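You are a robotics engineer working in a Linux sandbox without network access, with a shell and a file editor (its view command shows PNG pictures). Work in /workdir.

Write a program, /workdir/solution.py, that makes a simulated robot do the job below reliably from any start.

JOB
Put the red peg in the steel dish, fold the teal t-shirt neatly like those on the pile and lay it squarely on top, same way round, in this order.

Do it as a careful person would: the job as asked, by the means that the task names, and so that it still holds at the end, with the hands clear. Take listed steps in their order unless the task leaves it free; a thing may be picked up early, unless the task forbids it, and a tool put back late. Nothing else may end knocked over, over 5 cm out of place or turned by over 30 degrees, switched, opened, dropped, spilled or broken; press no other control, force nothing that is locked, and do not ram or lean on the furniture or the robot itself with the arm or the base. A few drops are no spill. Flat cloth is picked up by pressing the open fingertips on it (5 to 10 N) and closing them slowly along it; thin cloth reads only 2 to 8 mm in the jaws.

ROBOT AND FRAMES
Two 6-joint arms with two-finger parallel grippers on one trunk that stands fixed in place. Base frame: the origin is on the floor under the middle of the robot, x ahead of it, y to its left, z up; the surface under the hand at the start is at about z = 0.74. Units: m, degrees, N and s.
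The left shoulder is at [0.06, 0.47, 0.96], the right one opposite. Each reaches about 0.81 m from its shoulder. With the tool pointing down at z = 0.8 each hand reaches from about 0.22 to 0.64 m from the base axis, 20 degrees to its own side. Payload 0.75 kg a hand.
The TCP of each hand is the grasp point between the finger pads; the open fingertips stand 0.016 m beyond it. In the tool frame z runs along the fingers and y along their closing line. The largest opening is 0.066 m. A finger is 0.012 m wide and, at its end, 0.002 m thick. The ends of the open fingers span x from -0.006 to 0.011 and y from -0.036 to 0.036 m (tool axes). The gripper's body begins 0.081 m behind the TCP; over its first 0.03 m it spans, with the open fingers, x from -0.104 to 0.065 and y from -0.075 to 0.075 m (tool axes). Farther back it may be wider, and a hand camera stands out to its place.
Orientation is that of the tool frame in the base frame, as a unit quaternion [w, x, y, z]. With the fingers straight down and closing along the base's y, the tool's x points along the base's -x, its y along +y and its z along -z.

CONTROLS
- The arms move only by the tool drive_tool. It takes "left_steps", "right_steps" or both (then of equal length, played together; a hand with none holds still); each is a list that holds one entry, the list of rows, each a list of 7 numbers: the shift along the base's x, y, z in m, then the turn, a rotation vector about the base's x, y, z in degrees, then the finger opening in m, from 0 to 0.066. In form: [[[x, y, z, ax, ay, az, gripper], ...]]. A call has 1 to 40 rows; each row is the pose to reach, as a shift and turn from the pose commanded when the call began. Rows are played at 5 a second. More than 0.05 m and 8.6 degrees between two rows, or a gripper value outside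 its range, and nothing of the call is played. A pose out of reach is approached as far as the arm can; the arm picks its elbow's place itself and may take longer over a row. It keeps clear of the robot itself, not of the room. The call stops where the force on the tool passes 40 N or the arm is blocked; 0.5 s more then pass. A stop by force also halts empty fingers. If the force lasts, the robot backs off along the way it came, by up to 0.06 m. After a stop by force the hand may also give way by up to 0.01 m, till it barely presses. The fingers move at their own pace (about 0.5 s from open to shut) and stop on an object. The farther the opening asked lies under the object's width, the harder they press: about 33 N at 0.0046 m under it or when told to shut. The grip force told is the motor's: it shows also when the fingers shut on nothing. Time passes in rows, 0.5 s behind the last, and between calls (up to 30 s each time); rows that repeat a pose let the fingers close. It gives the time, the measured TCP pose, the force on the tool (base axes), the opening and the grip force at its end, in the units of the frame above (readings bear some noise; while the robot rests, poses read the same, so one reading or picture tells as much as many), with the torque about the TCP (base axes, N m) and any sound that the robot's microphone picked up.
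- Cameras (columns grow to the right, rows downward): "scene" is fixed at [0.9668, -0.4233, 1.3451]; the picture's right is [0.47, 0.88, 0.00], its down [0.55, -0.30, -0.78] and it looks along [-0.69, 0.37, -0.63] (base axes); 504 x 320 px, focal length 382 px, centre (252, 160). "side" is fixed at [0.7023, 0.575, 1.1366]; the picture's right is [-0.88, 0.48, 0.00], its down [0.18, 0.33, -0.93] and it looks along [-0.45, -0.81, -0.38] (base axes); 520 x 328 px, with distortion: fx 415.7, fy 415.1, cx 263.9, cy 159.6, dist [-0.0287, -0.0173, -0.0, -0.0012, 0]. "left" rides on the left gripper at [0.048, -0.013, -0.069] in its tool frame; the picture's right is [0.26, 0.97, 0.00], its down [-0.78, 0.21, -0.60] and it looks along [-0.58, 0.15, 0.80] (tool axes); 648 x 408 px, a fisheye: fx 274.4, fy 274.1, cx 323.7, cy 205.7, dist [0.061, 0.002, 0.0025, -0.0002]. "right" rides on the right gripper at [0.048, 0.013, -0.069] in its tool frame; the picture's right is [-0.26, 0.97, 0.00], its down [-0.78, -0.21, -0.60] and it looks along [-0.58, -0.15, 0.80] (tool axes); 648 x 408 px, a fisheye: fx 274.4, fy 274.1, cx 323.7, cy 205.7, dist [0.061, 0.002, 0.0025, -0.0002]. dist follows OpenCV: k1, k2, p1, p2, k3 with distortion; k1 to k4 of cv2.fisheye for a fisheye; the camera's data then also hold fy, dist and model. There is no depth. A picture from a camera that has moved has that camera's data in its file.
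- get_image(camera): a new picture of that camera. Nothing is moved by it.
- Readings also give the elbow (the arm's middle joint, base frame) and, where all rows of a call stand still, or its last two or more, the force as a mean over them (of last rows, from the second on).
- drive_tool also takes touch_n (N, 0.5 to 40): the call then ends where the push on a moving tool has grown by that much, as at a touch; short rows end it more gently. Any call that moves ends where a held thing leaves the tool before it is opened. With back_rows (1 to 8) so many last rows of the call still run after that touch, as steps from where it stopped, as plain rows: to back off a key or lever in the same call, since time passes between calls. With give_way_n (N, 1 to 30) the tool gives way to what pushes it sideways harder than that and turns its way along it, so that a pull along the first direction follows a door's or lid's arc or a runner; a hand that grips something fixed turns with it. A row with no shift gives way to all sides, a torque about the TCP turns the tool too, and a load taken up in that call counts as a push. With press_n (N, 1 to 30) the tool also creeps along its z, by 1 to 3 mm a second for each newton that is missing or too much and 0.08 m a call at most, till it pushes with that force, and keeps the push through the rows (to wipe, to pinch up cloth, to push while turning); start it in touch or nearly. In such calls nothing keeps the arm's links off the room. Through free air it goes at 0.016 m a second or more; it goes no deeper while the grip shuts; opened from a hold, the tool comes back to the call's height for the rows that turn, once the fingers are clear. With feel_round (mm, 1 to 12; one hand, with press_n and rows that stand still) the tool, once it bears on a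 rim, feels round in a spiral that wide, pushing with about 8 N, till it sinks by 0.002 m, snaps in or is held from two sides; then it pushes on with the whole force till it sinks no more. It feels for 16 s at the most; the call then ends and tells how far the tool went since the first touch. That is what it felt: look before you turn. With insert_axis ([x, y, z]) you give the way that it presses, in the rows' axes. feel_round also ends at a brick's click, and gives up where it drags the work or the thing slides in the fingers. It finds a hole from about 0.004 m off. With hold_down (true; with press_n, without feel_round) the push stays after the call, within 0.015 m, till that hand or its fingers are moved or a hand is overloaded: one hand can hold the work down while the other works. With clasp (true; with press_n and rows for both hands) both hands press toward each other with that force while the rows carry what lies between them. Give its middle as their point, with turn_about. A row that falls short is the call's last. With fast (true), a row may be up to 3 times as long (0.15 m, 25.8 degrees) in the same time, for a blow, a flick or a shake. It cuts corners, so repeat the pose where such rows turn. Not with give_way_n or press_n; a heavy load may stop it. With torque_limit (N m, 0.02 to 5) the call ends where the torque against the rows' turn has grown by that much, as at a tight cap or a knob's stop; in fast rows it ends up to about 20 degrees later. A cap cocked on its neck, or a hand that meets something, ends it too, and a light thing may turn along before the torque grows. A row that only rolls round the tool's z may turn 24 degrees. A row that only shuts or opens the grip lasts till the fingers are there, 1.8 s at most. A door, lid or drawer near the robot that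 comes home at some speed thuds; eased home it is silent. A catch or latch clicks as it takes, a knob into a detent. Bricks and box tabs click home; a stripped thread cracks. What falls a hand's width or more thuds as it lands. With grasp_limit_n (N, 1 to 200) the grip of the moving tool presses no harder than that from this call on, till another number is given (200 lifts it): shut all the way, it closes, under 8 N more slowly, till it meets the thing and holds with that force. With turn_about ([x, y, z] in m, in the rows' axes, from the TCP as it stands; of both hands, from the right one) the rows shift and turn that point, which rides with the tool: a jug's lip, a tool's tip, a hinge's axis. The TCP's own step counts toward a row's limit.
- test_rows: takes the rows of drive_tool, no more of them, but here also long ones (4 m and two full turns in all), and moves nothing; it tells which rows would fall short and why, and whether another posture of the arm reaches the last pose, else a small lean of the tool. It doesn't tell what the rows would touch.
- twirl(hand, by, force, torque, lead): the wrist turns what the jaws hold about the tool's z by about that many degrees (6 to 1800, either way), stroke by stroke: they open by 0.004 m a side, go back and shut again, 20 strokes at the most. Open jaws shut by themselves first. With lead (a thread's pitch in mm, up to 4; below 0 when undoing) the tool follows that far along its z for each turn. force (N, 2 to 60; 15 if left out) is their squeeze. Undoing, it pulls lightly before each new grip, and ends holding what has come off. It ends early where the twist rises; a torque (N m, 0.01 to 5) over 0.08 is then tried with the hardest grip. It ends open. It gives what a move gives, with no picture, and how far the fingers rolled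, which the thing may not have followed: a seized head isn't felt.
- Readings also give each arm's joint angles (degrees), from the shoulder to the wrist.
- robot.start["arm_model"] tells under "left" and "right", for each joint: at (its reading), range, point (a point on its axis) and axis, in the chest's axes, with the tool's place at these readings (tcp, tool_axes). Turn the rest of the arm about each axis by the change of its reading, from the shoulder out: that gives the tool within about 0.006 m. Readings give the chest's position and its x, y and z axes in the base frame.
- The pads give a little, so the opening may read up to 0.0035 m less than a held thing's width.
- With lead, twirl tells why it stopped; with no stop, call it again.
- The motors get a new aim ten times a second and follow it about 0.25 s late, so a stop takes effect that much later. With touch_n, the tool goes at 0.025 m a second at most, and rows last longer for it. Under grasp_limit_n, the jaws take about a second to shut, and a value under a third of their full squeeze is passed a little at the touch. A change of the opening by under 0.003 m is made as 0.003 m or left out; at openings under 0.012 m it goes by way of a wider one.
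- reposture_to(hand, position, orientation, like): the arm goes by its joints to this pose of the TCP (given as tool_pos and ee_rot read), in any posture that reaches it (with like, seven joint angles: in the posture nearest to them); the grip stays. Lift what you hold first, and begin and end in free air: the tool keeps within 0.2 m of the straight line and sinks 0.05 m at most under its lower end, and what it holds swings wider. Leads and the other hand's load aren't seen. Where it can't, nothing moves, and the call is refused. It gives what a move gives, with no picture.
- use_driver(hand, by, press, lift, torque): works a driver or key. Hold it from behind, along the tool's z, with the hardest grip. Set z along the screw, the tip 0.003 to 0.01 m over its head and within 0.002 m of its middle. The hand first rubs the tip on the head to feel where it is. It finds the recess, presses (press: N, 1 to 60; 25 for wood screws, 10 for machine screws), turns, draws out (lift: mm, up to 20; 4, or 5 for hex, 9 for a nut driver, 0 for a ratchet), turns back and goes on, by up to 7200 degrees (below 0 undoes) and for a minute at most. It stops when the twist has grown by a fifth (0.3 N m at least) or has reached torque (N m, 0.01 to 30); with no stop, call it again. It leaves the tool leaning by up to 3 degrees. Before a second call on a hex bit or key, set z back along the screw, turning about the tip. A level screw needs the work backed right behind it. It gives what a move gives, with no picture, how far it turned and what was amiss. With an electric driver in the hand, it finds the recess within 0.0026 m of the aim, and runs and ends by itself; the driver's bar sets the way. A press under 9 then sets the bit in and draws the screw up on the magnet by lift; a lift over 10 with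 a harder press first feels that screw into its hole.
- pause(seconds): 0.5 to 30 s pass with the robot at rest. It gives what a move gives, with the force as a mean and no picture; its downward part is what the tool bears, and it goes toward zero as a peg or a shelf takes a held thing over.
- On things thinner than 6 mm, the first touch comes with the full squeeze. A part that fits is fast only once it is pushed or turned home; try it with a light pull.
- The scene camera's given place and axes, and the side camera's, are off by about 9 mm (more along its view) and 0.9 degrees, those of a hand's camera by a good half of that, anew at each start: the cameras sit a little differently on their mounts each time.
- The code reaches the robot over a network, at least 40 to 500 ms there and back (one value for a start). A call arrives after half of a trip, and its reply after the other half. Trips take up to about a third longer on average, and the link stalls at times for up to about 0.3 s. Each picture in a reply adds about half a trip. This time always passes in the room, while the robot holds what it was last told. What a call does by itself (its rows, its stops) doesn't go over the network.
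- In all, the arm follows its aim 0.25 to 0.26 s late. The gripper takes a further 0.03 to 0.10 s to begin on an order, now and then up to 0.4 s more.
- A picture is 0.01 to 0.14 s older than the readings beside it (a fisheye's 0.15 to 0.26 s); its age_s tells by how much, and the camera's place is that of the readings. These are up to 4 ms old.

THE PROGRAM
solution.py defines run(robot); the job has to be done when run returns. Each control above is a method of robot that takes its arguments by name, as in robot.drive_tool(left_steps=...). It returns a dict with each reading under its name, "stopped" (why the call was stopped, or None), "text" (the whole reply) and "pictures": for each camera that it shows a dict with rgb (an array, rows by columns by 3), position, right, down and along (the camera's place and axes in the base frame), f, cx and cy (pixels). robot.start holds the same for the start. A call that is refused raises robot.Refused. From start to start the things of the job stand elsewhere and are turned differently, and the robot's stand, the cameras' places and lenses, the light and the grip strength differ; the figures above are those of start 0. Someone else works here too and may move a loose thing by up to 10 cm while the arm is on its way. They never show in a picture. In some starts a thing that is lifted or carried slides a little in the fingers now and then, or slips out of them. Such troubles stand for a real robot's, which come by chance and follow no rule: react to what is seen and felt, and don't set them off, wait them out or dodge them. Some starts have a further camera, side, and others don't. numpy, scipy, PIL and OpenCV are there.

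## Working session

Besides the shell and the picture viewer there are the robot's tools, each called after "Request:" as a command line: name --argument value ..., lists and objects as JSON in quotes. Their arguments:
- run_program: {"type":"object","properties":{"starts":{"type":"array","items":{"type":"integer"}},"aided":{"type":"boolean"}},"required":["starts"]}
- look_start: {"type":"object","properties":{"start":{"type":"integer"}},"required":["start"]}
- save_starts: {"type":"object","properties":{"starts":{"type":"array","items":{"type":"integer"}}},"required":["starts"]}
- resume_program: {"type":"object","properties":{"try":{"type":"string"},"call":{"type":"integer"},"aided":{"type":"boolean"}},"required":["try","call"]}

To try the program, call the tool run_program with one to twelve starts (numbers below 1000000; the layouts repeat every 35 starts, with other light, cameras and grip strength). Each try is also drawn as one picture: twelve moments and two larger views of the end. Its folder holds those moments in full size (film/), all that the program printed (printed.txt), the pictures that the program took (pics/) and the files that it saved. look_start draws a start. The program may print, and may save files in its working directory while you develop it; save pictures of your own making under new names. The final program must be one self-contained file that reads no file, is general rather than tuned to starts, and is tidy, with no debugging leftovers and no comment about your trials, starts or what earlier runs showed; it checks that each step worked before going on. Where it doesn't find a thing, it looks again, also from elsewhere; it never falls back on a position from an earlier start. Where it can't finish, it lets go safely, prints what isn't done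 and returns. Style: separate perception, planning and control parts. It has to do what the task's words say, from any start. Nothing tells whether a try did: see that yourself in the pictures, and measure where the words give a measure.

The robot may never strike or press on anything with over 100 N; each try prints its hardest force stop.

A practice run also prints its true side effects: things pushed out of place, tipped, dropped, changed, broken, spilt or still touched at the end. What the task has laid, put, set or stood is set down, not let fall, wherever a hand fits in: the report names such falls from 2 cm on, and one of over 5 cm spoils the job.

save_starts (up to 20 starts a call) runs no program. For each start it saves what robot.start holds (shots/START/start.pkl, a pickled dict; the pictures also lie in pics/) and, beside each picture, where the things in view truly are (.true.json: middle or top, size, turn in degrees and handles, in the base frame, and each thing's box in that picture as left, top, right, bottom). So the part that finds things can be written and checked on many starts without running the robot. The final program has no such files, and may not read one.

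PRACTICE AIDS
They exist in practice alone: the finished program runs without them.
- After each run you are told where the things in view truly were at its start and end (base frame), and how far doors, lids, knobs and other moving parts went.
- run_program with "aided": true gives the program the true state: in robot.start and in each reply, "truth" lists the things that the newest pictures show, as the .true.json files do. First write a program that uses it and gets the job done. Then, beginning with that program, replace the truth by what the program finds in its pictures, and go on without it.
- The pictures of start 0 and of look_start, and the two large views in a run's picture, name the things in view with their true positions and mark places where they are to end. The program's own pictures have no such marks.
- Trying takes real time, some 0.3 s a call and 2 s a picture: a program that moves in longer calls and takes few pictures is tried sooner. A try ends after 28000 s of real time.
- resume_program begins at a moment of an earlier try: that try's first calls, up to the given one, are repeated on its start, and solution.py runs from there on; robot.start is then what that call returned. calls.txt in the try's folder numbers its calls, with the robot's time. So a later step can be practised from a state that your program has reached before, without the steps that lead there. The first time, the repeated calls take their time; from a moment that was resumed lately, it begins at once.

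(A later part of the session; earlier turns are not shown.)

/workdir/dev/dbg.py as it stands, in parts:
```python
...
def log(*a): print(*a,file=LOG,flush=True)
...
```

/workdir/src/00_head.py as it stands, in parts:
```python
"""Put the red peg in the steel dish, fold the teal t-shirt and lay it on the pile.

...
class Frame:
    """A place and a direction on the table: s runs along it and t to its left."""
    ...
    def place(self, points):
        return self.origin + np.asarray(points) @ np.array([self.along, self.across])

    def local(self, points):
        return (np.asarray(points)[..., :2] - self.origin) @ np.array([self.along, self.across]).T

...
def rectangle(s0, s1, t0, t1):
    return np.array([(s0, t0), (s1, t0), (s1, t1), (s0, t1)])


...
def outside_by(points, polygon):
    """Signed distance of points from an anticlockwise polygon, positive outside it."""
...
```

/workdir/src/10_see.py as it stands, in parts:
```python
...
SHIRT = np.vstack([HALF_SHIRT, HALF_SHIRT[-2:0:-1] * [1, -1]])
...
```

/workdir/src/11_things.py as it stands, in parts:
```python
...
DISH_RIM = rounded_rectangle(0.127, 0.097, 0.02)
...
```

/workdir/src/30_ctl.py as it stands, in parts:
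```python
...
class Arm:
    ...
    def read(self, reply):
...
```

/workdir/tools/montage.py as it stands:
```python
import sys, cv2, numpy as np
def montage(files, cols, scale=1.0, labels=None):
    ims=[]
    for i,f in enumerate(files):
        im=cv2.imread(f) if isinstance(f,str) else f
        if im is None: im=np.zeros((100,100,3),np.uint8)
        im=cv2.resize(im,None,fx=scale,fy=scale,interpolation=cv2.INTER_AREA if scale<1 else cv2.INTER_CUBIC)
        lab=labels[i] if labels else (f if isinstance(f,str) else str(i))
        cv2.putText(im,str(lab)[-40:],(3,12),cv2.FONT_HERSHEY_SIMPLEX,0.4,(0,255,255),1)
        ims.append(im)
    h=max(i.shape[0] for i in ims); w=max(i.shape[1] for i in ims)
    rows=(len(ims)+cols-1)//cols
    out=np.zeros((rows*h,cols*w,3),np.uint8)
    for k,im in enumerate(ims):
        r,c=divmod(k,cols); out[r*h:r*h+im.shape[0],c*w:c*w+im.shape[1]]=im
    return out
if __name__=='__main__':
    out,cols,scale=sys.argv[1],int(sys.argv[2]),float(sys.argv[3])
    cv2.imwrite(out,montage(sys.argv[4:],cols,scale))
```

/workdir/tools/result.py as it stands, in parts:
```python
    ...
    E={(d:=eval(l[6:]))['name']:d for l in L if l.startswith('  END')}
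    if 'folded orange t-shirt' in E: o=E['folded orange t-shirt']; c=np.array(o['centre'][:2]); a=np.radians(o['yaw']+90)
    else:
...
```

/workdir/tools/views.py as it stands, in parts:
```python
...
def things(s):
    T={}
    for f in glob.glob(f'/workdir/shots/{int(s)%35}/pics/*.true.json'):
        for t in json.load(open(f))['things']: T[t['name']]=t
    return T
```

View /workdir/viz/m1.png

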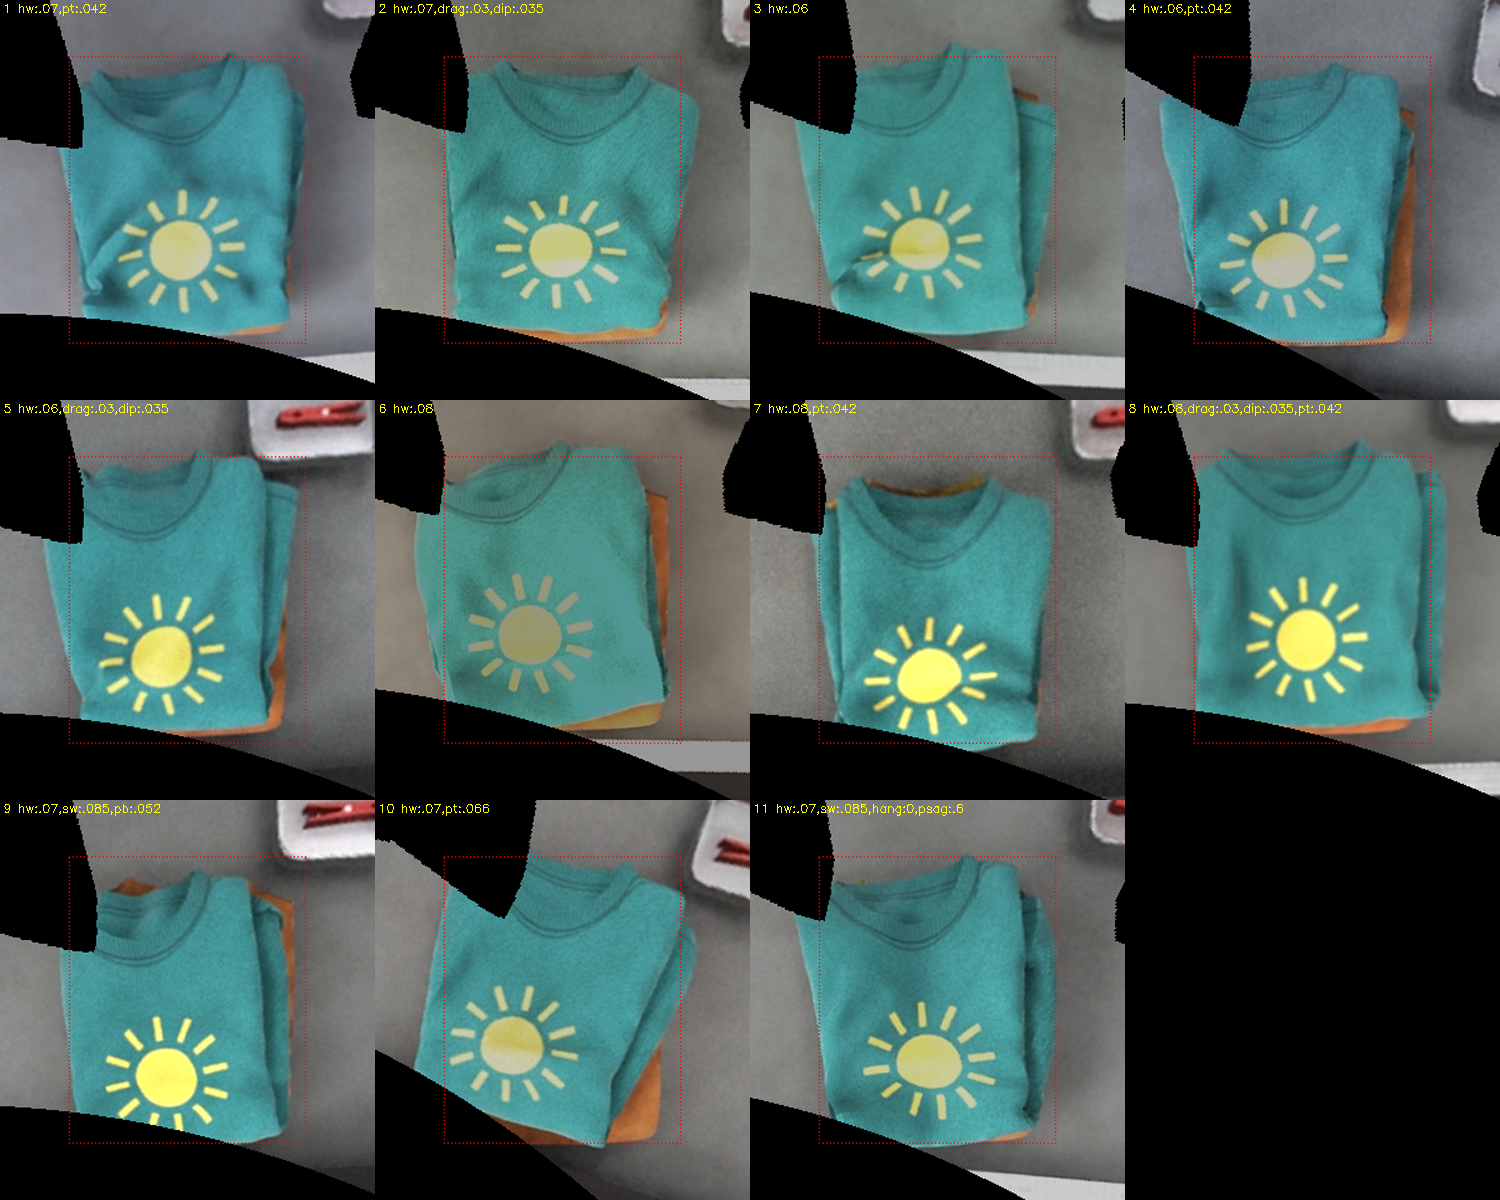

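```bash
cd /workdir && for d in runs/01[0-9]_* runs/02*; do awk -v d=$d '/^==/{t=$0} /left the tool|leaves the tool|thud|slid /{ if ($0 !~ /^==/) print d, t, substr($0,1,170)}' $d/log.txt; done 2>/dev/null | cut -c1-230 | head -50; python3 - <<'E'
import re,glob
# widths while carrying, per run/start/phase
for run in ('019','020','021'):
  for s in range(12):
    try: L=open(f'/workdir/runs/{run}_start{s}/log.txt').read().split('\n')
    except: continue
    tag='';out={}
    for l in L:
        if l.startswith('=='): tag=l[3:]
        m=re.match(r't=\S+ (\w+) .* w (\S+)',l)
        if m and tag in('peg','dish','near pinch','far pinch','half pinch','half lifted','bundle pinch','hanging','over','laying'):
            w=float(m[2])*1000
            if w<13.9: out.setdefault(({'dish':'peg','half lifted':'half pinch','hanging':'bundle pinch','over':'bundle pinch','laying':'bundle pinch'}.get(tag,tag)[:4],m[1][0]),[]).append(w)
    print(run,s,' '.join(f'{k[0]}{k[1]}:{v[0]:.1f}>{v[-1]:.1f}' for k,v in out.items()))
E
```

```text
runs/010_start0 == side4 hover   !! False stopped in row 6 (right hand): the held thing left the tool; the commanded pose is now the measured one ['stopped in row 6 (right hand): the held thing left th
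runs/010_start3 == side1 hover   !! False stopped in row 4 (left hand): the held thing left the tool; the commanded pose is now the measured one ['stopped in row 4 (left hand): the held thing left the 
runs/010_start6 == hem3 hover   !! False stopped in row 3 (left hand): the held thing left the tool; the commanded pose is now the measured one ['stopped in row 3 (left hand): the held thing left the 
runs/010_start7 == hem2 hover   !! False stopped in row 3 (left hand): the held thing left the tool; the commanded pose is now the measured one ['stopped in row 3 (left hand): the held thing left the 
runs/020_start9 == half pinch   !! False stopped in row 4 (left hand): the held thing left the tool; the commanded pose is now the measured one ['stopped in row 4 (left hand): the held thing left the 
runs/021_start0 == near pinch   !! False stopped in row 3 (right hand): the held thing left the tool; the commanded pose is now the measured one ['stopped in row 3 (right hand): the held thing left th
019 0 pegr:13.7>13.7 nearl:3.4>3.1 nearr:3.8>3.8 far l:4.3>4.3 far r:2.9>2.9 halfl:3.6>3.6 halfr:2.9>2.6 bundl:6.0>4.8 bundr:6.0>6.0
019 1 pegr:13.6>13.6 nearl:3.1>3.1 nearr:3.1>3.1 far l:3.1>3.1 far r:4.0>4.0 halfl:3.7>3.7 halfr:3.1>3.1 bundl:7.1>7.1 bundr:4.3>4.0
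019 2 pegr:13.9>13.9 nearl:4.9>4.9 nearr:1.3>1.3 far l:3.4>3.4 far r:2.9>2.9 halfl:2.1>2.1 halfr:3.6>3.4 bundl:6.5>6.1 bundr:6.7>6.5
019 3 pegr:13.3>13.3 nearl:3.3>3.3 nearr:3.0>3.0 far l:3.0>3.0 far r:2.6>2.6 halfl:4.1>4.1 halfr:3.3>3.3 bundl:6.3>4.4 bundr:6.3>6.3
019 4 pegr:13.7>13.7 nearl:3.1>3.1 nearr:2.6>2.6 far l:4.3>4.3 far r:3.1>3.1 halfl:3.6>3.6 halfr:2.9>2.9 bundl:6.0>4.3 bundr:2.6>2.6
019 5 pegr:13.9>13.9 nearl:3.2>3.2 nearr:4.3>4.3 far l:4.5>4.3 far r:2.9>2.9 halfl:4.3>4.3 halfr:3.0>3.0 bundl:6.6>6.6 bundr:8.3>8.2
019 6 pegr:13.9>13.9 nearl:5.2>3.2 nearr:3.2>3.2 far l:3.5>3.5 far r:2.9>2.9 halfl:3.5>3.5 halfr:2.9>2.9 bundl:6.7>6.4 bundr:6.1>4.9
019 7 pegr:13.9>13.9 nearl:3.1>3.1 nearr:2.8>2.8 far l:5.2>5.3 far r:2.7>2.7 halfl:2.2>2.2 halfr:4.5>4.5 bundl:5.6>5.6 bundr:6.7>6.9
019 8 pegr:13.5>13.5 nearl:3.0>3.0 nearr:3.0>3.0 far l:3.0>3.0 far r:3.3>3.3 halfl:4.5>4.2 halfr:3.9>4.2 bundl:6.0>5.7 bundr:3.9>3.9
019 9 pegr:13.8>13.8 nearl:3.2>3.2 nearr:2.2>2.2 far l:3.2>3.2 far r:2.9>2.9 halfl:3.5>3.5 halfr:2.6>1.9 bundl:4.5>4.2 bundr:6.1>6.1
019 10 pegr:13.4>13.2 nearl:2.8>2.8 nearr:3.6>3.6 far l:3.6>3.8 far r:2.8>2.8 halfl:5.4>5.4 halfr:3.2>3.2 bundl:6.4>6.2 bundr:7.2>7.0
019 11 nearl:4.3>4.3 nearr:3.1>2.9 far l:3.1>3.1 far r:2.7>2.7 halfl:3.1>3.1 halfr:3.4>3.4 bundl:8.6>7.7 bundr:3.2>3.2
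020 0 pegr:13.7>13.7 nearl:3.8>3.8 nearr:1.9>1.7 far l:4.3>4.3 far r:3.6>3.6 halfl:4.3>4.3 halfr:3.4>3.4 bundl:4.8>4.8 bundr:3.6>3.6
020 1 pegr:13.9>13.9 nearl:3.1>3.1 nearr:2.8>2.8 far l:3.4>3.4 far r:4.0>4.0 halfl:2.5>2.5 halfr:3.1>3.1 bundl:4.3>4.0 bundr:2.8>3.1
020 2 pegr:13.9>13.9 nearl:3.2>3.2 nearr:4.9>4.9 far l:3.6>3.6 far r:2.9>2.9 halfl:4.4>4.4 halfr:3.2>3.2 bundl:2.5>2.5 bundr:4.7>4.7
020 3 pegr:13.3>13.3 nearl:3.3>3.3 nearr:2.2>2.2 far l:5.2>5.2 far r:4.8>4.8 halfl:3.0>3.0 halfr:3.3>3.3 bundl:3.7>3.7 bundr:3.0>3.0
020 4 pegr:13.7>13.7 nearl:3.1>3.1 nearr:2.9>2.9 far l:2.9>2.9 far r:4.1>4.1 halfl:3.4>3.4 halfr:3.4>3.4 bundl:3.6>3.6 bundr:4.1>4.1
020 5 pegr:13.9>13.9 nearl:3.0>3.0 nearr:2.9>2.9 far l:3.0>3.0 far r:2.9>2.9 halfl:3.0>3.0 halfr:2.9>2.9 bundl:2.2>2.2 bundr:3.0>3.0
020 6 pegr:13.9>13.9 nearl:2.9>2.9 nearr:3.2>3.5 far l:3.8>3.8 far r:2.9>2.9 halfl:2.6>2.6 halfr:2.9>2.9 bundl:3.2>3.2 bundr:2.9>2.9
020 7 pegr:13.9>13.9 nearl:3.1>3.1 nearr:2.9>2.9 far l:1.8>1.8 far r:2.7>2.7 halfl:3.5>3.4 halfr:3.5>3.5 bundl:3.1>3.1 bundr:3.6>3.6
020 8 pegr:13.5>13.5 nearl:5.4>5.1 nearr:3.0>3.0 far l:3.0>3.0 far r:2.4>2.4 halfl:3.0>3.0 halfr:3.3>3.3 bundl:6.3>6.3 bundr:4.2>4.2
020 9 pegr:13.8>13.8 nearl:3.2>3.2 nearr:1.3>1.3 far l:3.5>3.5 far r:2.9>2.9 halfl:0.0>0.0 halfr:3.5>3.5 bundl:1.9>1.9 bundr:1.9>1.9
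020 10 pegr:13.4>13.4 nearl:4.0>4.0 nearr:3.0>3.0 far l:4.0>4.0 far r:3.6>3.6 halfl:2.6>2.6 halfr:2.8>2.8 bundl:4.0>4.0 bundr:3.2>3.2
020 11 nearl:2.9>2.9 nearr:2.7>2.7 far l:3.2>3.2 far r:3.1>3.1 halfl:2.7>2.7 halfr:3.4>3.4 bundl:5.0>5.0 bundr:2.9>2.9
021 0 pegr:13.7>13.7 nearl:4.3>4.3 nearr:0.0>13.9 far l:3.8>13.9 far r:2.9>13.9
021 1 pegr:13.6>13.6 nearl:3.1>13.9 nearr:2.2>13.9 far l:2.8>13.9 far r:2.5>2.5 halfl:3.4>3.4 halfr:3.4>3.4 bundl:7.4>7.4 bundr:6.8>6.8
021 2 pegr:13.9>13.9 nearl:2.7>13.7 nearr:3.6>13.7 far l:3.2>3.2 far r:3.0>13.9 halfl:4.2>4.0 halfr:3.8>3.8 bundl:7.6>7.0 bundr:7.4>7.6
021 3 pegr:13.7>13.7 nearl:3.0>13.7 nearr:2.2>2.2 far l:3.0>3.0 far r:2.6>13.7 halfl:3.3>3.3 halfr:4.4>4.1 bundl:7.8>7.0 bundr:6.3>6.3
021 4 pegr:13.7>13.7 nearl:3.1>3.1 nearr:4.1>4.1 far l:2.9>13.9 far r:3.4>3.4 halfl:2.9>2.6 halfr:4.3>4.3 bundl:6.0>5.8 bundr:5.5>5.5
021 5 pegr:13.9>13.9 nearl:3.0>3.0 nearr:4.5>4.5 far l:3.4>3.4 far r:4.0>13.9 halfl:4.5>4.5 halfr:4.5>4.5 bundl:5.8>5.4 bundr:3.0>2.7
021 6 pegr:13.9>13.9 nearl:2.9>13.6 nearr:2.9>13.9 far l:3.5>13.6 far r:2.9>13.9 halfl:1.7>1.7 halfr:4.1>4.1 bundl:7.5>7.5 bundr:7.8>7.5
021 7 pegr:13.9>13.9 nearl:3.1>3.1 nearr:2.7>13.7 far l:3.4>3.4 far r:3.1>2.9 halfl:2.1>2.1 halfr:4.1>4.1 bundl:7.8>7.7 bundr:7.8>7.8
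021 8 pegr:13.5>13.5 nearl:3.0>3.0 nearr:4.5>4.5 far l:3.0>3.0 far r:2.7>13.8 halfl:3.3>3.3 halfr:4.2>4.2 bundl:7.2>6.9 bundr:8.1>7.8
021 9 pegr:13.4>13.4 nearl:2.9>13.8 nearr:2.6>13.8 far l:5.1>5.1 far r:2.9>2.9 halfl:2.2>2.2 halfr:3.5>3.2 bundl:9.0>8.6 bundr:8.3>8.0
021 10 pegr:13.4>13.4 nearl:4.0>4.0 nearr:2.8>13.6 far l:4.0>4.0 far r:3.2>3.2 halfl:4.2>4.2 halfr:3.6>3.6 bundl:6.6>4.4 bundr:2.0>1.8
021 11 nearl:4.0>4.0 nearr:2.9>13.9 far l:4.0>4.0 far r:2.9>13.9 halfl:3.8>3.8 halfr:3.8>3.8 bundl:6.7>6.5 bundr:7.4>7.2
```

```bash
cd /workdir && grep -h "dish score" runs/021_start{0,1,2,3,4,5,6,7,8,9,10,11}/log.txt | awk '{printf "%.2f ",$3}'; echo; cat tools/views.py | head -40; python3 - <<'E'
import sys,pickle; sys.path.insert(0,'tools')
import cv2,numpy as np
from montage import montage
ims=[];labs=[]
for s in (0,2,4,6,8,10):
    A=pickle.load(open(f'runs/021_start{s}/pics.pkl','rb'))
    L=[p for t,k,p in A if t=='dish']
    for i,p in enumerate(L): ims.append(p['rgb'][:,:,::-1].copy()); labs.append(f'{s} {i}')
cv2.imwrite('viz/m1.png',montage(ims,3,0.62,labs))
E
```

```text
0.07 0.04 0.06 0.05 0.06 0.06 0.07 0.10 0.06 0.05 0.04 0.09 
import pickle,glob,json,numpy as np
exec(''.join(open(f).read() for f in sorted(glob.glob('/workdir/src/[0-3]*.py'))))
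def views_of(run,s,tags,hands=HANDS):
    out=[]
    for t,h,p in pickle.load(open(f'/workdir/runs/{run}_start{s}/pics.pkl','rb')):
        if h in hands and t in tags:
            r=p['raw']; e=HandEye(); e.values=r['values']; e.mount=r['mount']; rd=Pose(*r['reading'])
            v=View(p,rd,r['jacobian'],e); v.lens=r['lens']; v.lens_axes=r['lens_axes']; v.tag=t; v.hand=h; out.append(v)
    return out
def things(s):
    T={}
    for f in glob.glob(f'/workdir/shots/{int(s)%35}/pics/*.true.json'):
        for t in json.load(open(f))['things']: T[t['name']]=t
    return T
```

View /workdir/viz/m1.png

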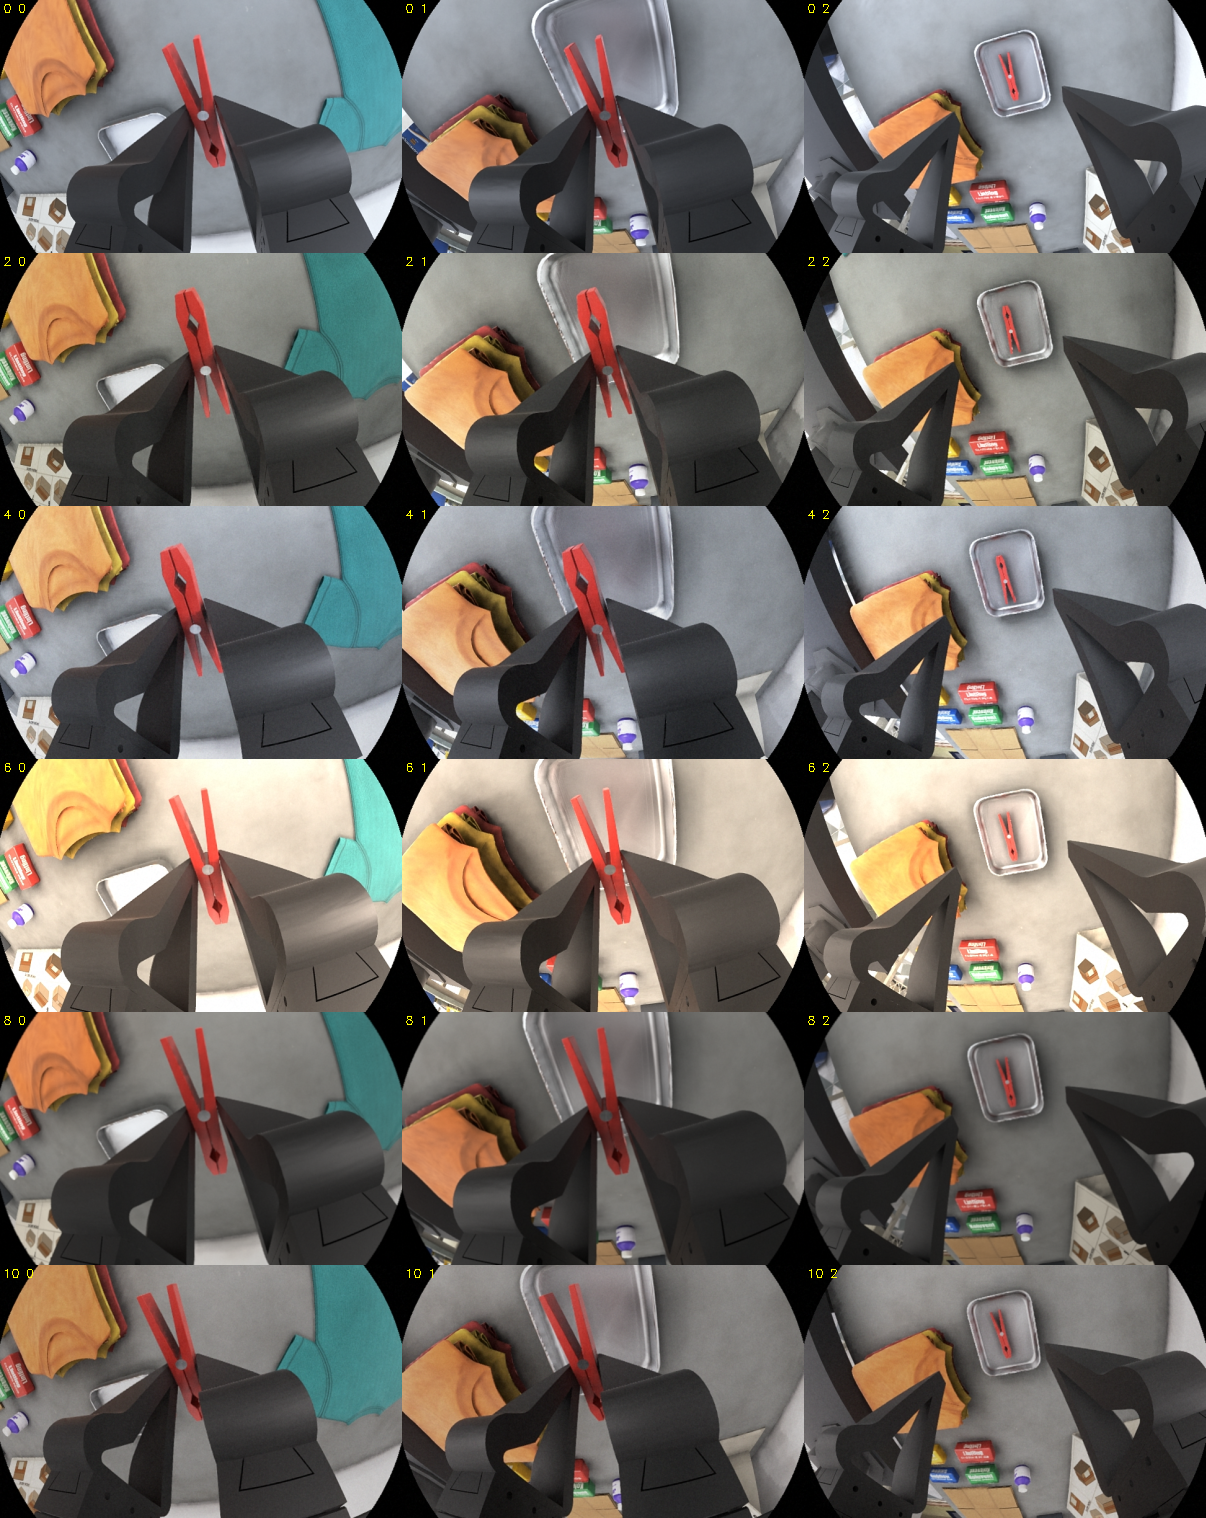

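```bash
cd /workdir && python3 - <<'E'
import re,sys,numpy as np
sys.path.insert(0,'tools')
from views import *
np.set_printoptions(linewidth=220,suppress=True,precision=2)
Q={};P={}
for run in ('019','020','021'):
  for s in range(12):
    tag=''
    for l in open(f'runs/{run}_start{s}/log.txt'):
        if l.startswith('=='): tag=l[3:].strip()
        m=re.match(r'  SHIRT \[(.*?)\] (\S+) (\{.*\}) q (\S+)',l)
        if m:
            Q.setdefault(tag,[]).append(float(m[4]))
            if run=='021': P.setdefault(tag,[]).append((*map(float,m[1].split()),float(m[2])))
for t,q in Q.items(): print(t.ljust(12),np.sort(q)[:7],'med',np.median(q))
for t,g in (('rot',(0.47,-0.10,84)),('slid',(0.32,-0.11,90)),('strip',(0.377,-0.095,54))):
    G=Frame(g[:2],g[2]); print(t,[tuple((1000*np.linalg.norm(Frame(p[:2],p[2])(s,0)-G(s,0))).round() for s in (0,0.4)) for p in np.array(P[t])].__repr__().replace('np.float64','').replace('.0',''))
out=[]
for s in range(35):
    T=things(s); p=T['folded orange t-shirt']; d=T['steel dish']
    H=Frame(p['centre'],p['yaw']+90); D=Frame(d['centre'],d['yaw']).place(DISH_RIM)
    gap=lambda x:min(outside_by(Frame(H.origin+a*(np.array([x,-0.155])-H.origin),H.angle).local(D),rectangle(-.115,.115,-.095,.095)).min() for a in np.linspace(0,1,20))
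    out.append((s,round(p['centre'][0],3),round(H.angle),round(d['centre'][0],3),round(d['centre'][1],3),round(gap(0.33)*1000)))
print(sorted(out,key=lambda o:o[-1])[:10]); print(min(o[2] for o in out),max(o[2] for o in out))
E
grep -B3 -A2 "out of reach" runs/021_start{1,2,3}/log.txt | cut -c1-330 | head -16
```

```text
cal          [0.85 0.85 0.86 0.86 0.86 0.86 0.87] med 0.9
rot          [0.78 0.78 0.79 0.79 0.8  0.81 0.81] med 0.975
near         [0.76 0.79 0.81 0.81 0.84 0.84 0.86] med 0.92
slid         [0.72 0.74 0.75 0.8  0.8  0.81 0.85] med 0.895
far          [0.7  0.77 0.78 0.79 0.79 0.79 0.81] med 0.85
strip        [0.72 0.77 0.77 0.79 0.79 0.8  0.81] med 0.83
half lifted  [0.84 0.85 0.9  0.9  0.91 0.93 0.94] med 1.0
half         [0.72 0.73 0.74 0.74 0.76 0.77 0.8 ] med 0.88
bundle       [0.71 0.74 0.78 0.79 0.8  0.81 0.83] med 0.91
turned       [0.58 0.59 0.59 0.61 0.62 0.63 0.66] med 0.78
rot [((48), (13)), ((31), (10)), ((29), (27)), ((25), (10)), ((34), (5)), ((76), (23)), ((67), (15)), ((34), (10)), ((43), (19)), ((34), (4)), ((68), (18)), ((33), (11))]
slid [((4), (4)), ((9), (2)), ((14), (12)), ((1), (5)), ((3), (2)), ((4), (4)), ((6), (10)), ((2), (3)), ((2), (2)), ((9), (7)), ((7), (11)), ((1), (4))]
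strip [((3), (7)), ((1), (33)), ((8), (18)), ((5), (13)), ((20), (12)), ((16), (14)), ((5), (20)), ((1), (27)), ((4), (15)), ((2), (35)), ((22), (15)), ((4), (17))]
[(10, 0.307, 0, 0.51, -0.3, 18), (23, 0.307, -1, 0.51, -0.3, 19), (17, 0.304, 2, 0.51, -0.35, 20), (14, 0.303, 1, 0.51, -0.35, 21), (18, 0.297, 2, 0.51, -0.35, 22), (7, 0.302, -1, 0.51, -0.35, 24), (9, 0.297, -5, 0.51, -0.3, 25), (5, 0.299, -6, 0.51, -0.3, 26), (4, 0.294, -2, 0.51, -0.35, 27), (34, 0.294, -3, 0.51, -0.35, 29)]
-7 5
runs/021_start1/log.txt-  UNREACHABLE right [ 0.547 -0.199  0.925] 0.004 [ 23.  64.  11.  19. 113.  61.]
runs/021_start1/log.txt-t=137.8 left tip [ 0.348 -0.031  0.918] err [0. 0. 0.] dR [0. 0. 0.] F [-9.7 21.8 -2.1] w 0.0657
runs/021_start1/log.txt-t=137.8 right tip [ 0.522 -0.182  0.919] err [0. 0. 0.] dR [0. 0. 0.] F [-10.5  -4.9   0.9] w 0.066
runs/021_start1/log.txt:  !! False None ['right hand out of reach, approached as far as the arm can: row 21 (row 21: the arm is stretched; short by 0.01 m and 0.0 degrees)']
runs/021_start1/log.txt-== half hover
runs/021_start1/log.txt-t=139.8 left tip [ 0.329 -0.056  0.801] err [2. 4. 1.] dR [ 0.  -0.7 -0.1] F [-5.8 18.1  3.4] w 0.0657
--
runs/021_start3/log.txt-  UNREACHABLE right [ 0.537 -0.209  0.925] 0.002 [ 21.  65.  11.  24. 118.  64.]
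runs/021_start3/log.txt-t=142.2 left tip [ 0.358 -0.052  0.913] err [0. 0. 0.] dR [0. 0. 0.] F [-6.8 15.7  0.5] w 0.0659
runs/021_start3/log.txt-t=142.2 right tip [ 0.524 -0.199  0.911] err [0. 0. 0.] dR [0. 0. 0.] F [-1.   1.3  3.5] w 0.0659
runs/021_start3/log.txt:  !! False None ['right hand out of reach, approached as far as the arm can: row 24 (row 24: the arm is stretched; short by 0.004 m and 0.0 degrees)']
runs/021_start3/log.txt-== half hover
runs/021_start3/log.txt-t=144.6 left tip [ 0.341 -0.064  0.801] err [1. 3. 0.] dR [ 0.2 -0.8 -0.1] F [-4.5 11.4  5.7] w 0.0659
```

```bash
cd /workdir && for s in 1 3 7; do awk '/^== pile$/{p=1} /^== pile near/{p=0} p' runs/021_start$s/log.txt | grep -v "truth\|THINGS\|found" | cut -c1-260; done; for s in 1 8; do awk '/^== return/{p=1} p' runs/019_start$s/log.txt | grep -v "truth\|THINGS\|found" | cut -c1-200; done; grep -h "!!" runs/021_*/log.txt | grep -v "out of reach" | cut -c1-140 | sed 's/row [0-9]*/row/' | sort | uniq -c
```

```text
== pile
t=195.4 right tip [ 0.371 -0.345  1.063] err [-2. -0.  2.] dR [0.4 0.3 0.2] F [ 2.   2.7 -5.5] w 0.0657
t=199.2 right tip [ 0.351 -0.451  0.855] err [-5.  3. -5.] dR [1.5 2.7 0.2] F [1.6 0.3 7. ] w 0.0657
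t=200.4 right tip [ 0.351 -0.454  0.775] err [-4.  0.  1.] dR [0.4 1.1 0.3] F [3.9 0.4 7.1] w 0.0657
t=201.7 right tip [ 0.353 -0.455  0.75 ] err [-3. -1.  0.] dR [ 0.4  0.3 -0.1] F [ 2.2 -1.   7.3] w 0.0657
t=203.1 right tip [ 0.346 -0.398  0.747] err [-3. -1. -3.] dR [-0.5  0.8  0.2] F [11.  -2.3 -8.7] w 0.0657
t=204.6 right tip [ 0.34  -0.338  0.748] err [-0. -3. -2.] dR [-0.5  0.4 -1. ] F [ 9.1 -0.1 -4.9] w 0.0657
t=206.0 right tip [ 0.341 -0.271  0.755] err [9. 0. 5.] dR [-0.1 -1.  -0.3] F [-9.2 -7.   5.4] w 0.0657
t=207.1 right tip [ 0.334 -0.24   0.755] err [ 6. -0.  5.] dR [-0.  -1.4 -0.5] F [-8.1 -8.9 12.2] w 0.0657
t=208.7 right tip [ 0.327 -0.254  0.87 ] err [-0. -5. -0.] dR [-0.6  0.5  1. ] F [ -1.1   1.2 -10. ] w 0.0657
== pile
t=202.7 right tip [ 0.362 -0.424  1.065] err [ 0. -1.  4.] dR [ 1.  -0.1  0.6] F [-2.   0.8 -9.1] w 0.0655
t=207.0 right tip [ 0.349 -0.526  0.855] err [-4.  5. -5.] dR [1.4 2.1 0.2] F [ 4.  -0.9  6.6] w 0.0655
t=208.2 right tip [ 0.35  -0.529  0.774] err [-3.  2. -1.] dR [ 0.7  1.  -0. ] F [ 3.6 -2.6  5.2] w 0.0655
t=209.5 right tip [ 0.351 -0.53   0.75 ] err [-2.  1. -0.] dR [ 0.1  0.3 -0.1] F [ 3.9 -1.   5.8] w 0.0655
t=211.0 right tip [ 0.351 -0.475  0.752] err [ 0. -1.  2.] dR [-0.4 -0.1 -0.7] F [11.5 -5.4 -8.3] w 0.0655
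t=212.4 right tip [ 0.348 -0.414  0.753] err [ 2. -3.  3.] dR [-0.2 -0.4 -0.4] F [10.1 -4.2 -2.7] w 0.0655
t=213.9 right tip [ 0.345 -0.351  0.754] err [ 2. -2.  4.] dR [-0.1 -0.5 -0.5] F [ 2.7 -1.8 -0.6] w 0.0655
t=215.4 right tip [ 0.35  -0.308  0.755] err [0. 0. 0.] dR [0. 0. 0.] F [ 3.6  1.9 -1.7] w 0.0655
  !! False stopped in row 4 (right hand): the force on the tool passed its limit at 40 N (the readings are from after the stop); the commanded pose is now the measured one ['stopped in row 4 (right hand): the force on the tool passed its limit at 40 N (the rea
t=216.9 right tip [ 0.336 -0.275  0.753] err [-2. -5.  3.] dR [ 0.3 -0.2  0.3] F [-7.9 -6.   8.1] w 0.0655
t=218.0 right tip [ 0.336 -0.24   0.753] err [ 0. -1.  3.] dR [ 0.2 -0.1  0.1] F [-8.2 -7.3  9.7] w 0.0655
t=219.7 right tip [ 0.333 -0.25   0.872] err [-3. -1.  2.] dR [-0.3  0.3  1.6] F [-2.5 -0.1 -9. ] w 0.0655
== pile
t=217.6 right tip [ 0.313 -0.427  1.059] err [-2. -2. -2.] dR [1.1 0.3 0.4] F [14.1  2.3  6.6] w 0.0659
t=221.8 right tip [ 0.294 -0.53   0.858] err [-2.  5. -2.] dR [2.1 1.9 0. ] F [ 2.3 -1.   7.7] w 0.0659
t=223.2 right tip [ 0.292 -0.533  0.776] err [-4.  2.  1.] dR [ 0.6  0.9 -0.1] F [ 3.2 -3.5  6. ] w 0.0659
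t=224.6 right tip [ 0.293 -0.534  0.749] err [-3.  1. -0.] dR [0.4 0.8 0.1] F [ 1.2 -0.4  5.9] w 0.0659
t=226.2 right tip [ 0.301 -0.479  0.748] err [-1. -1. -2.] dR [-0.4  0.7 -0.4] F [10.9 -6.7 -9.5] w 0.0659
t=227.8 right tip [ 0.307 -0.417  0.749] err [-1. -2. -1.] dR [-0.4  0.7 -0.4] F [ 9.9 -3.8 -8.7] w 0.0659
t=229.3 right tip [ 0.323 -0.354  0.753] err [ 7. -2.  3.] dR [-0.5 -1.  -0.4] F [-9.9 -3.2  7.2] w 0.0659
t=230.9 right tip [ 0.328 -0.29   0.753] err [ 5. -1.  3.] dR [-0.4 -0.7 -0.6] F [-8.6 -5.   7.2] w 0.0659
t=232.3 right tip [ 0.332 -0.272  0.753] err [0. 0. 0.] dR [0. 0. 0.] F [ 4.9  4.3 -0.7] w 0.0659
  !! False stopped in row 3 (right hand): the force on the tool passed its limit at 40 N (the readings are from after the stop); the commanded pose is now the measured one ['stopped in row 3 (right hand): the force on the tool passed its limit at 40 N (the rea
t=233.9 right tip [ 0.325 -0.246  0.753] err [-2. -5.  3.] dR [-0.1  0.5 -0.7] F [-9.  -7.3  7.2] w 0.0659
t=235.7 right tip [ 0.327 -0.253  0.872] err [-1. -1.  2.] dR [-0.1  0.3 -0.6] F [-2.  -0.7 -8.7] w 0.0659
== return
t=249.3 right tip [ 0.376 -0.246  1.034] err [ 4. -3. -6.] dR [-1.1 -0.5  0. ] F [17.1 11.4  6.3] w 0.0635
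t=251.6 left tip [ 0.359 -0.029  0.858] err [-6.  1. -0.] dR [ 0.9  1.6 -0.4] F [ 3.4 -2.8  5.7] w 0.066
t=252.8 left tip [ 0.359 -0.027  0.772] err [-6.  4. -1.] dR [ 0.3  0.5 -0.1] F [ 3.  -3.   5.3] w 0.066
t=254.1 left tip [ 0.363 -0.028  0.748] err [-2.  3. -0.] dR [0.6 0.5 0.1] F [-11.5  13.2   7.7] w 0.066
t=255.9 left tip [ 0.371 -0.103  0.757] err [6. 3. 9.] dR [ 0.1 -0.3  0.3] F [-13.6  20.5   8.5] w 0.066
t=258.0 left tip [ 0.375 -0.091  0.863] err [10.  1. -5.] dR [0.9 0.3 0.1] F [-1.8  1.7 -8.4] w 0.066
t=261.9 left tip [0.335 0.296 1.044] err [-1. -5.  4.] dR [ 1.7 -1.4 -0.4] F [ 1.9 -2.4 -7.5] w 0.066
t=265.7 right tip [ 0.364 -0.094  0.863] err [-2. -1.  5.] dR [-2.7 -0.3  0.5] F [-15.8 -25.7  -1.9] w 0.0635
t=267.0 right tip [ 0.358 -0.095  0.771] err [-8. -2. -1.] dR [-0.8  0.3  0.5] F [2.5 6.6 5.5] w 0.0635
t=268.2 right tip [ 0.36  -0.098  0.744] err [-5. -5. -3.] dR [-0.8  0.5  0.2] F [-13.3 -18.4   7.6] w 0.0632
t=270.3 right tip [ 0.366 -0.17   0.745] err [ 2. -3. -3.] dR [-0.3  0.1  0.6] F [12.1 18.4 -7.8] w 0.066
t=272.7 right tip [ 0.362 -0.245  0.745] err [ 1.  0. -3.] dR [0.4 0.2 0.5] F [10.3 13.8 -9.3] w 0.066
t=275.4 right tip [ 0.361 -0.229  0.866] err [-1.  4. -2.] dR [ 0.4  0.8 -0.6] F [-1.7 -2.  -8.4] w 0.066
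== end
t=281.4 right tip [ 0.361 -0.327  1.04 ] err [ 3.  4. -1.] dR [-1.3  2.7 -0.6] F [ 4.3  3.2 -4.2] w 0.066
t=285.5 right tip [ 0.356 -0.342  1.064] err [3. 3. 3.] dR [-0.9  1.9 -1. ] F [ 2.9  2.3 -7.9] w 0.066
t=289.6 right tip [ 0.39  -0.147  0.865] err [ 1. -3.  4.] dR [-0.1  0.2  0.4] F [-11.5 -16.   -0.4] w 0.066
      8   !! False stopped in row (right hand): the force on the tool passed its limit at 40 N (the readings are from after the stop); the command
      1   !! False stopped in row (right hand): the held thing left the tool; the commanded pose is now the measured one ['stopped in row 3 (right
```

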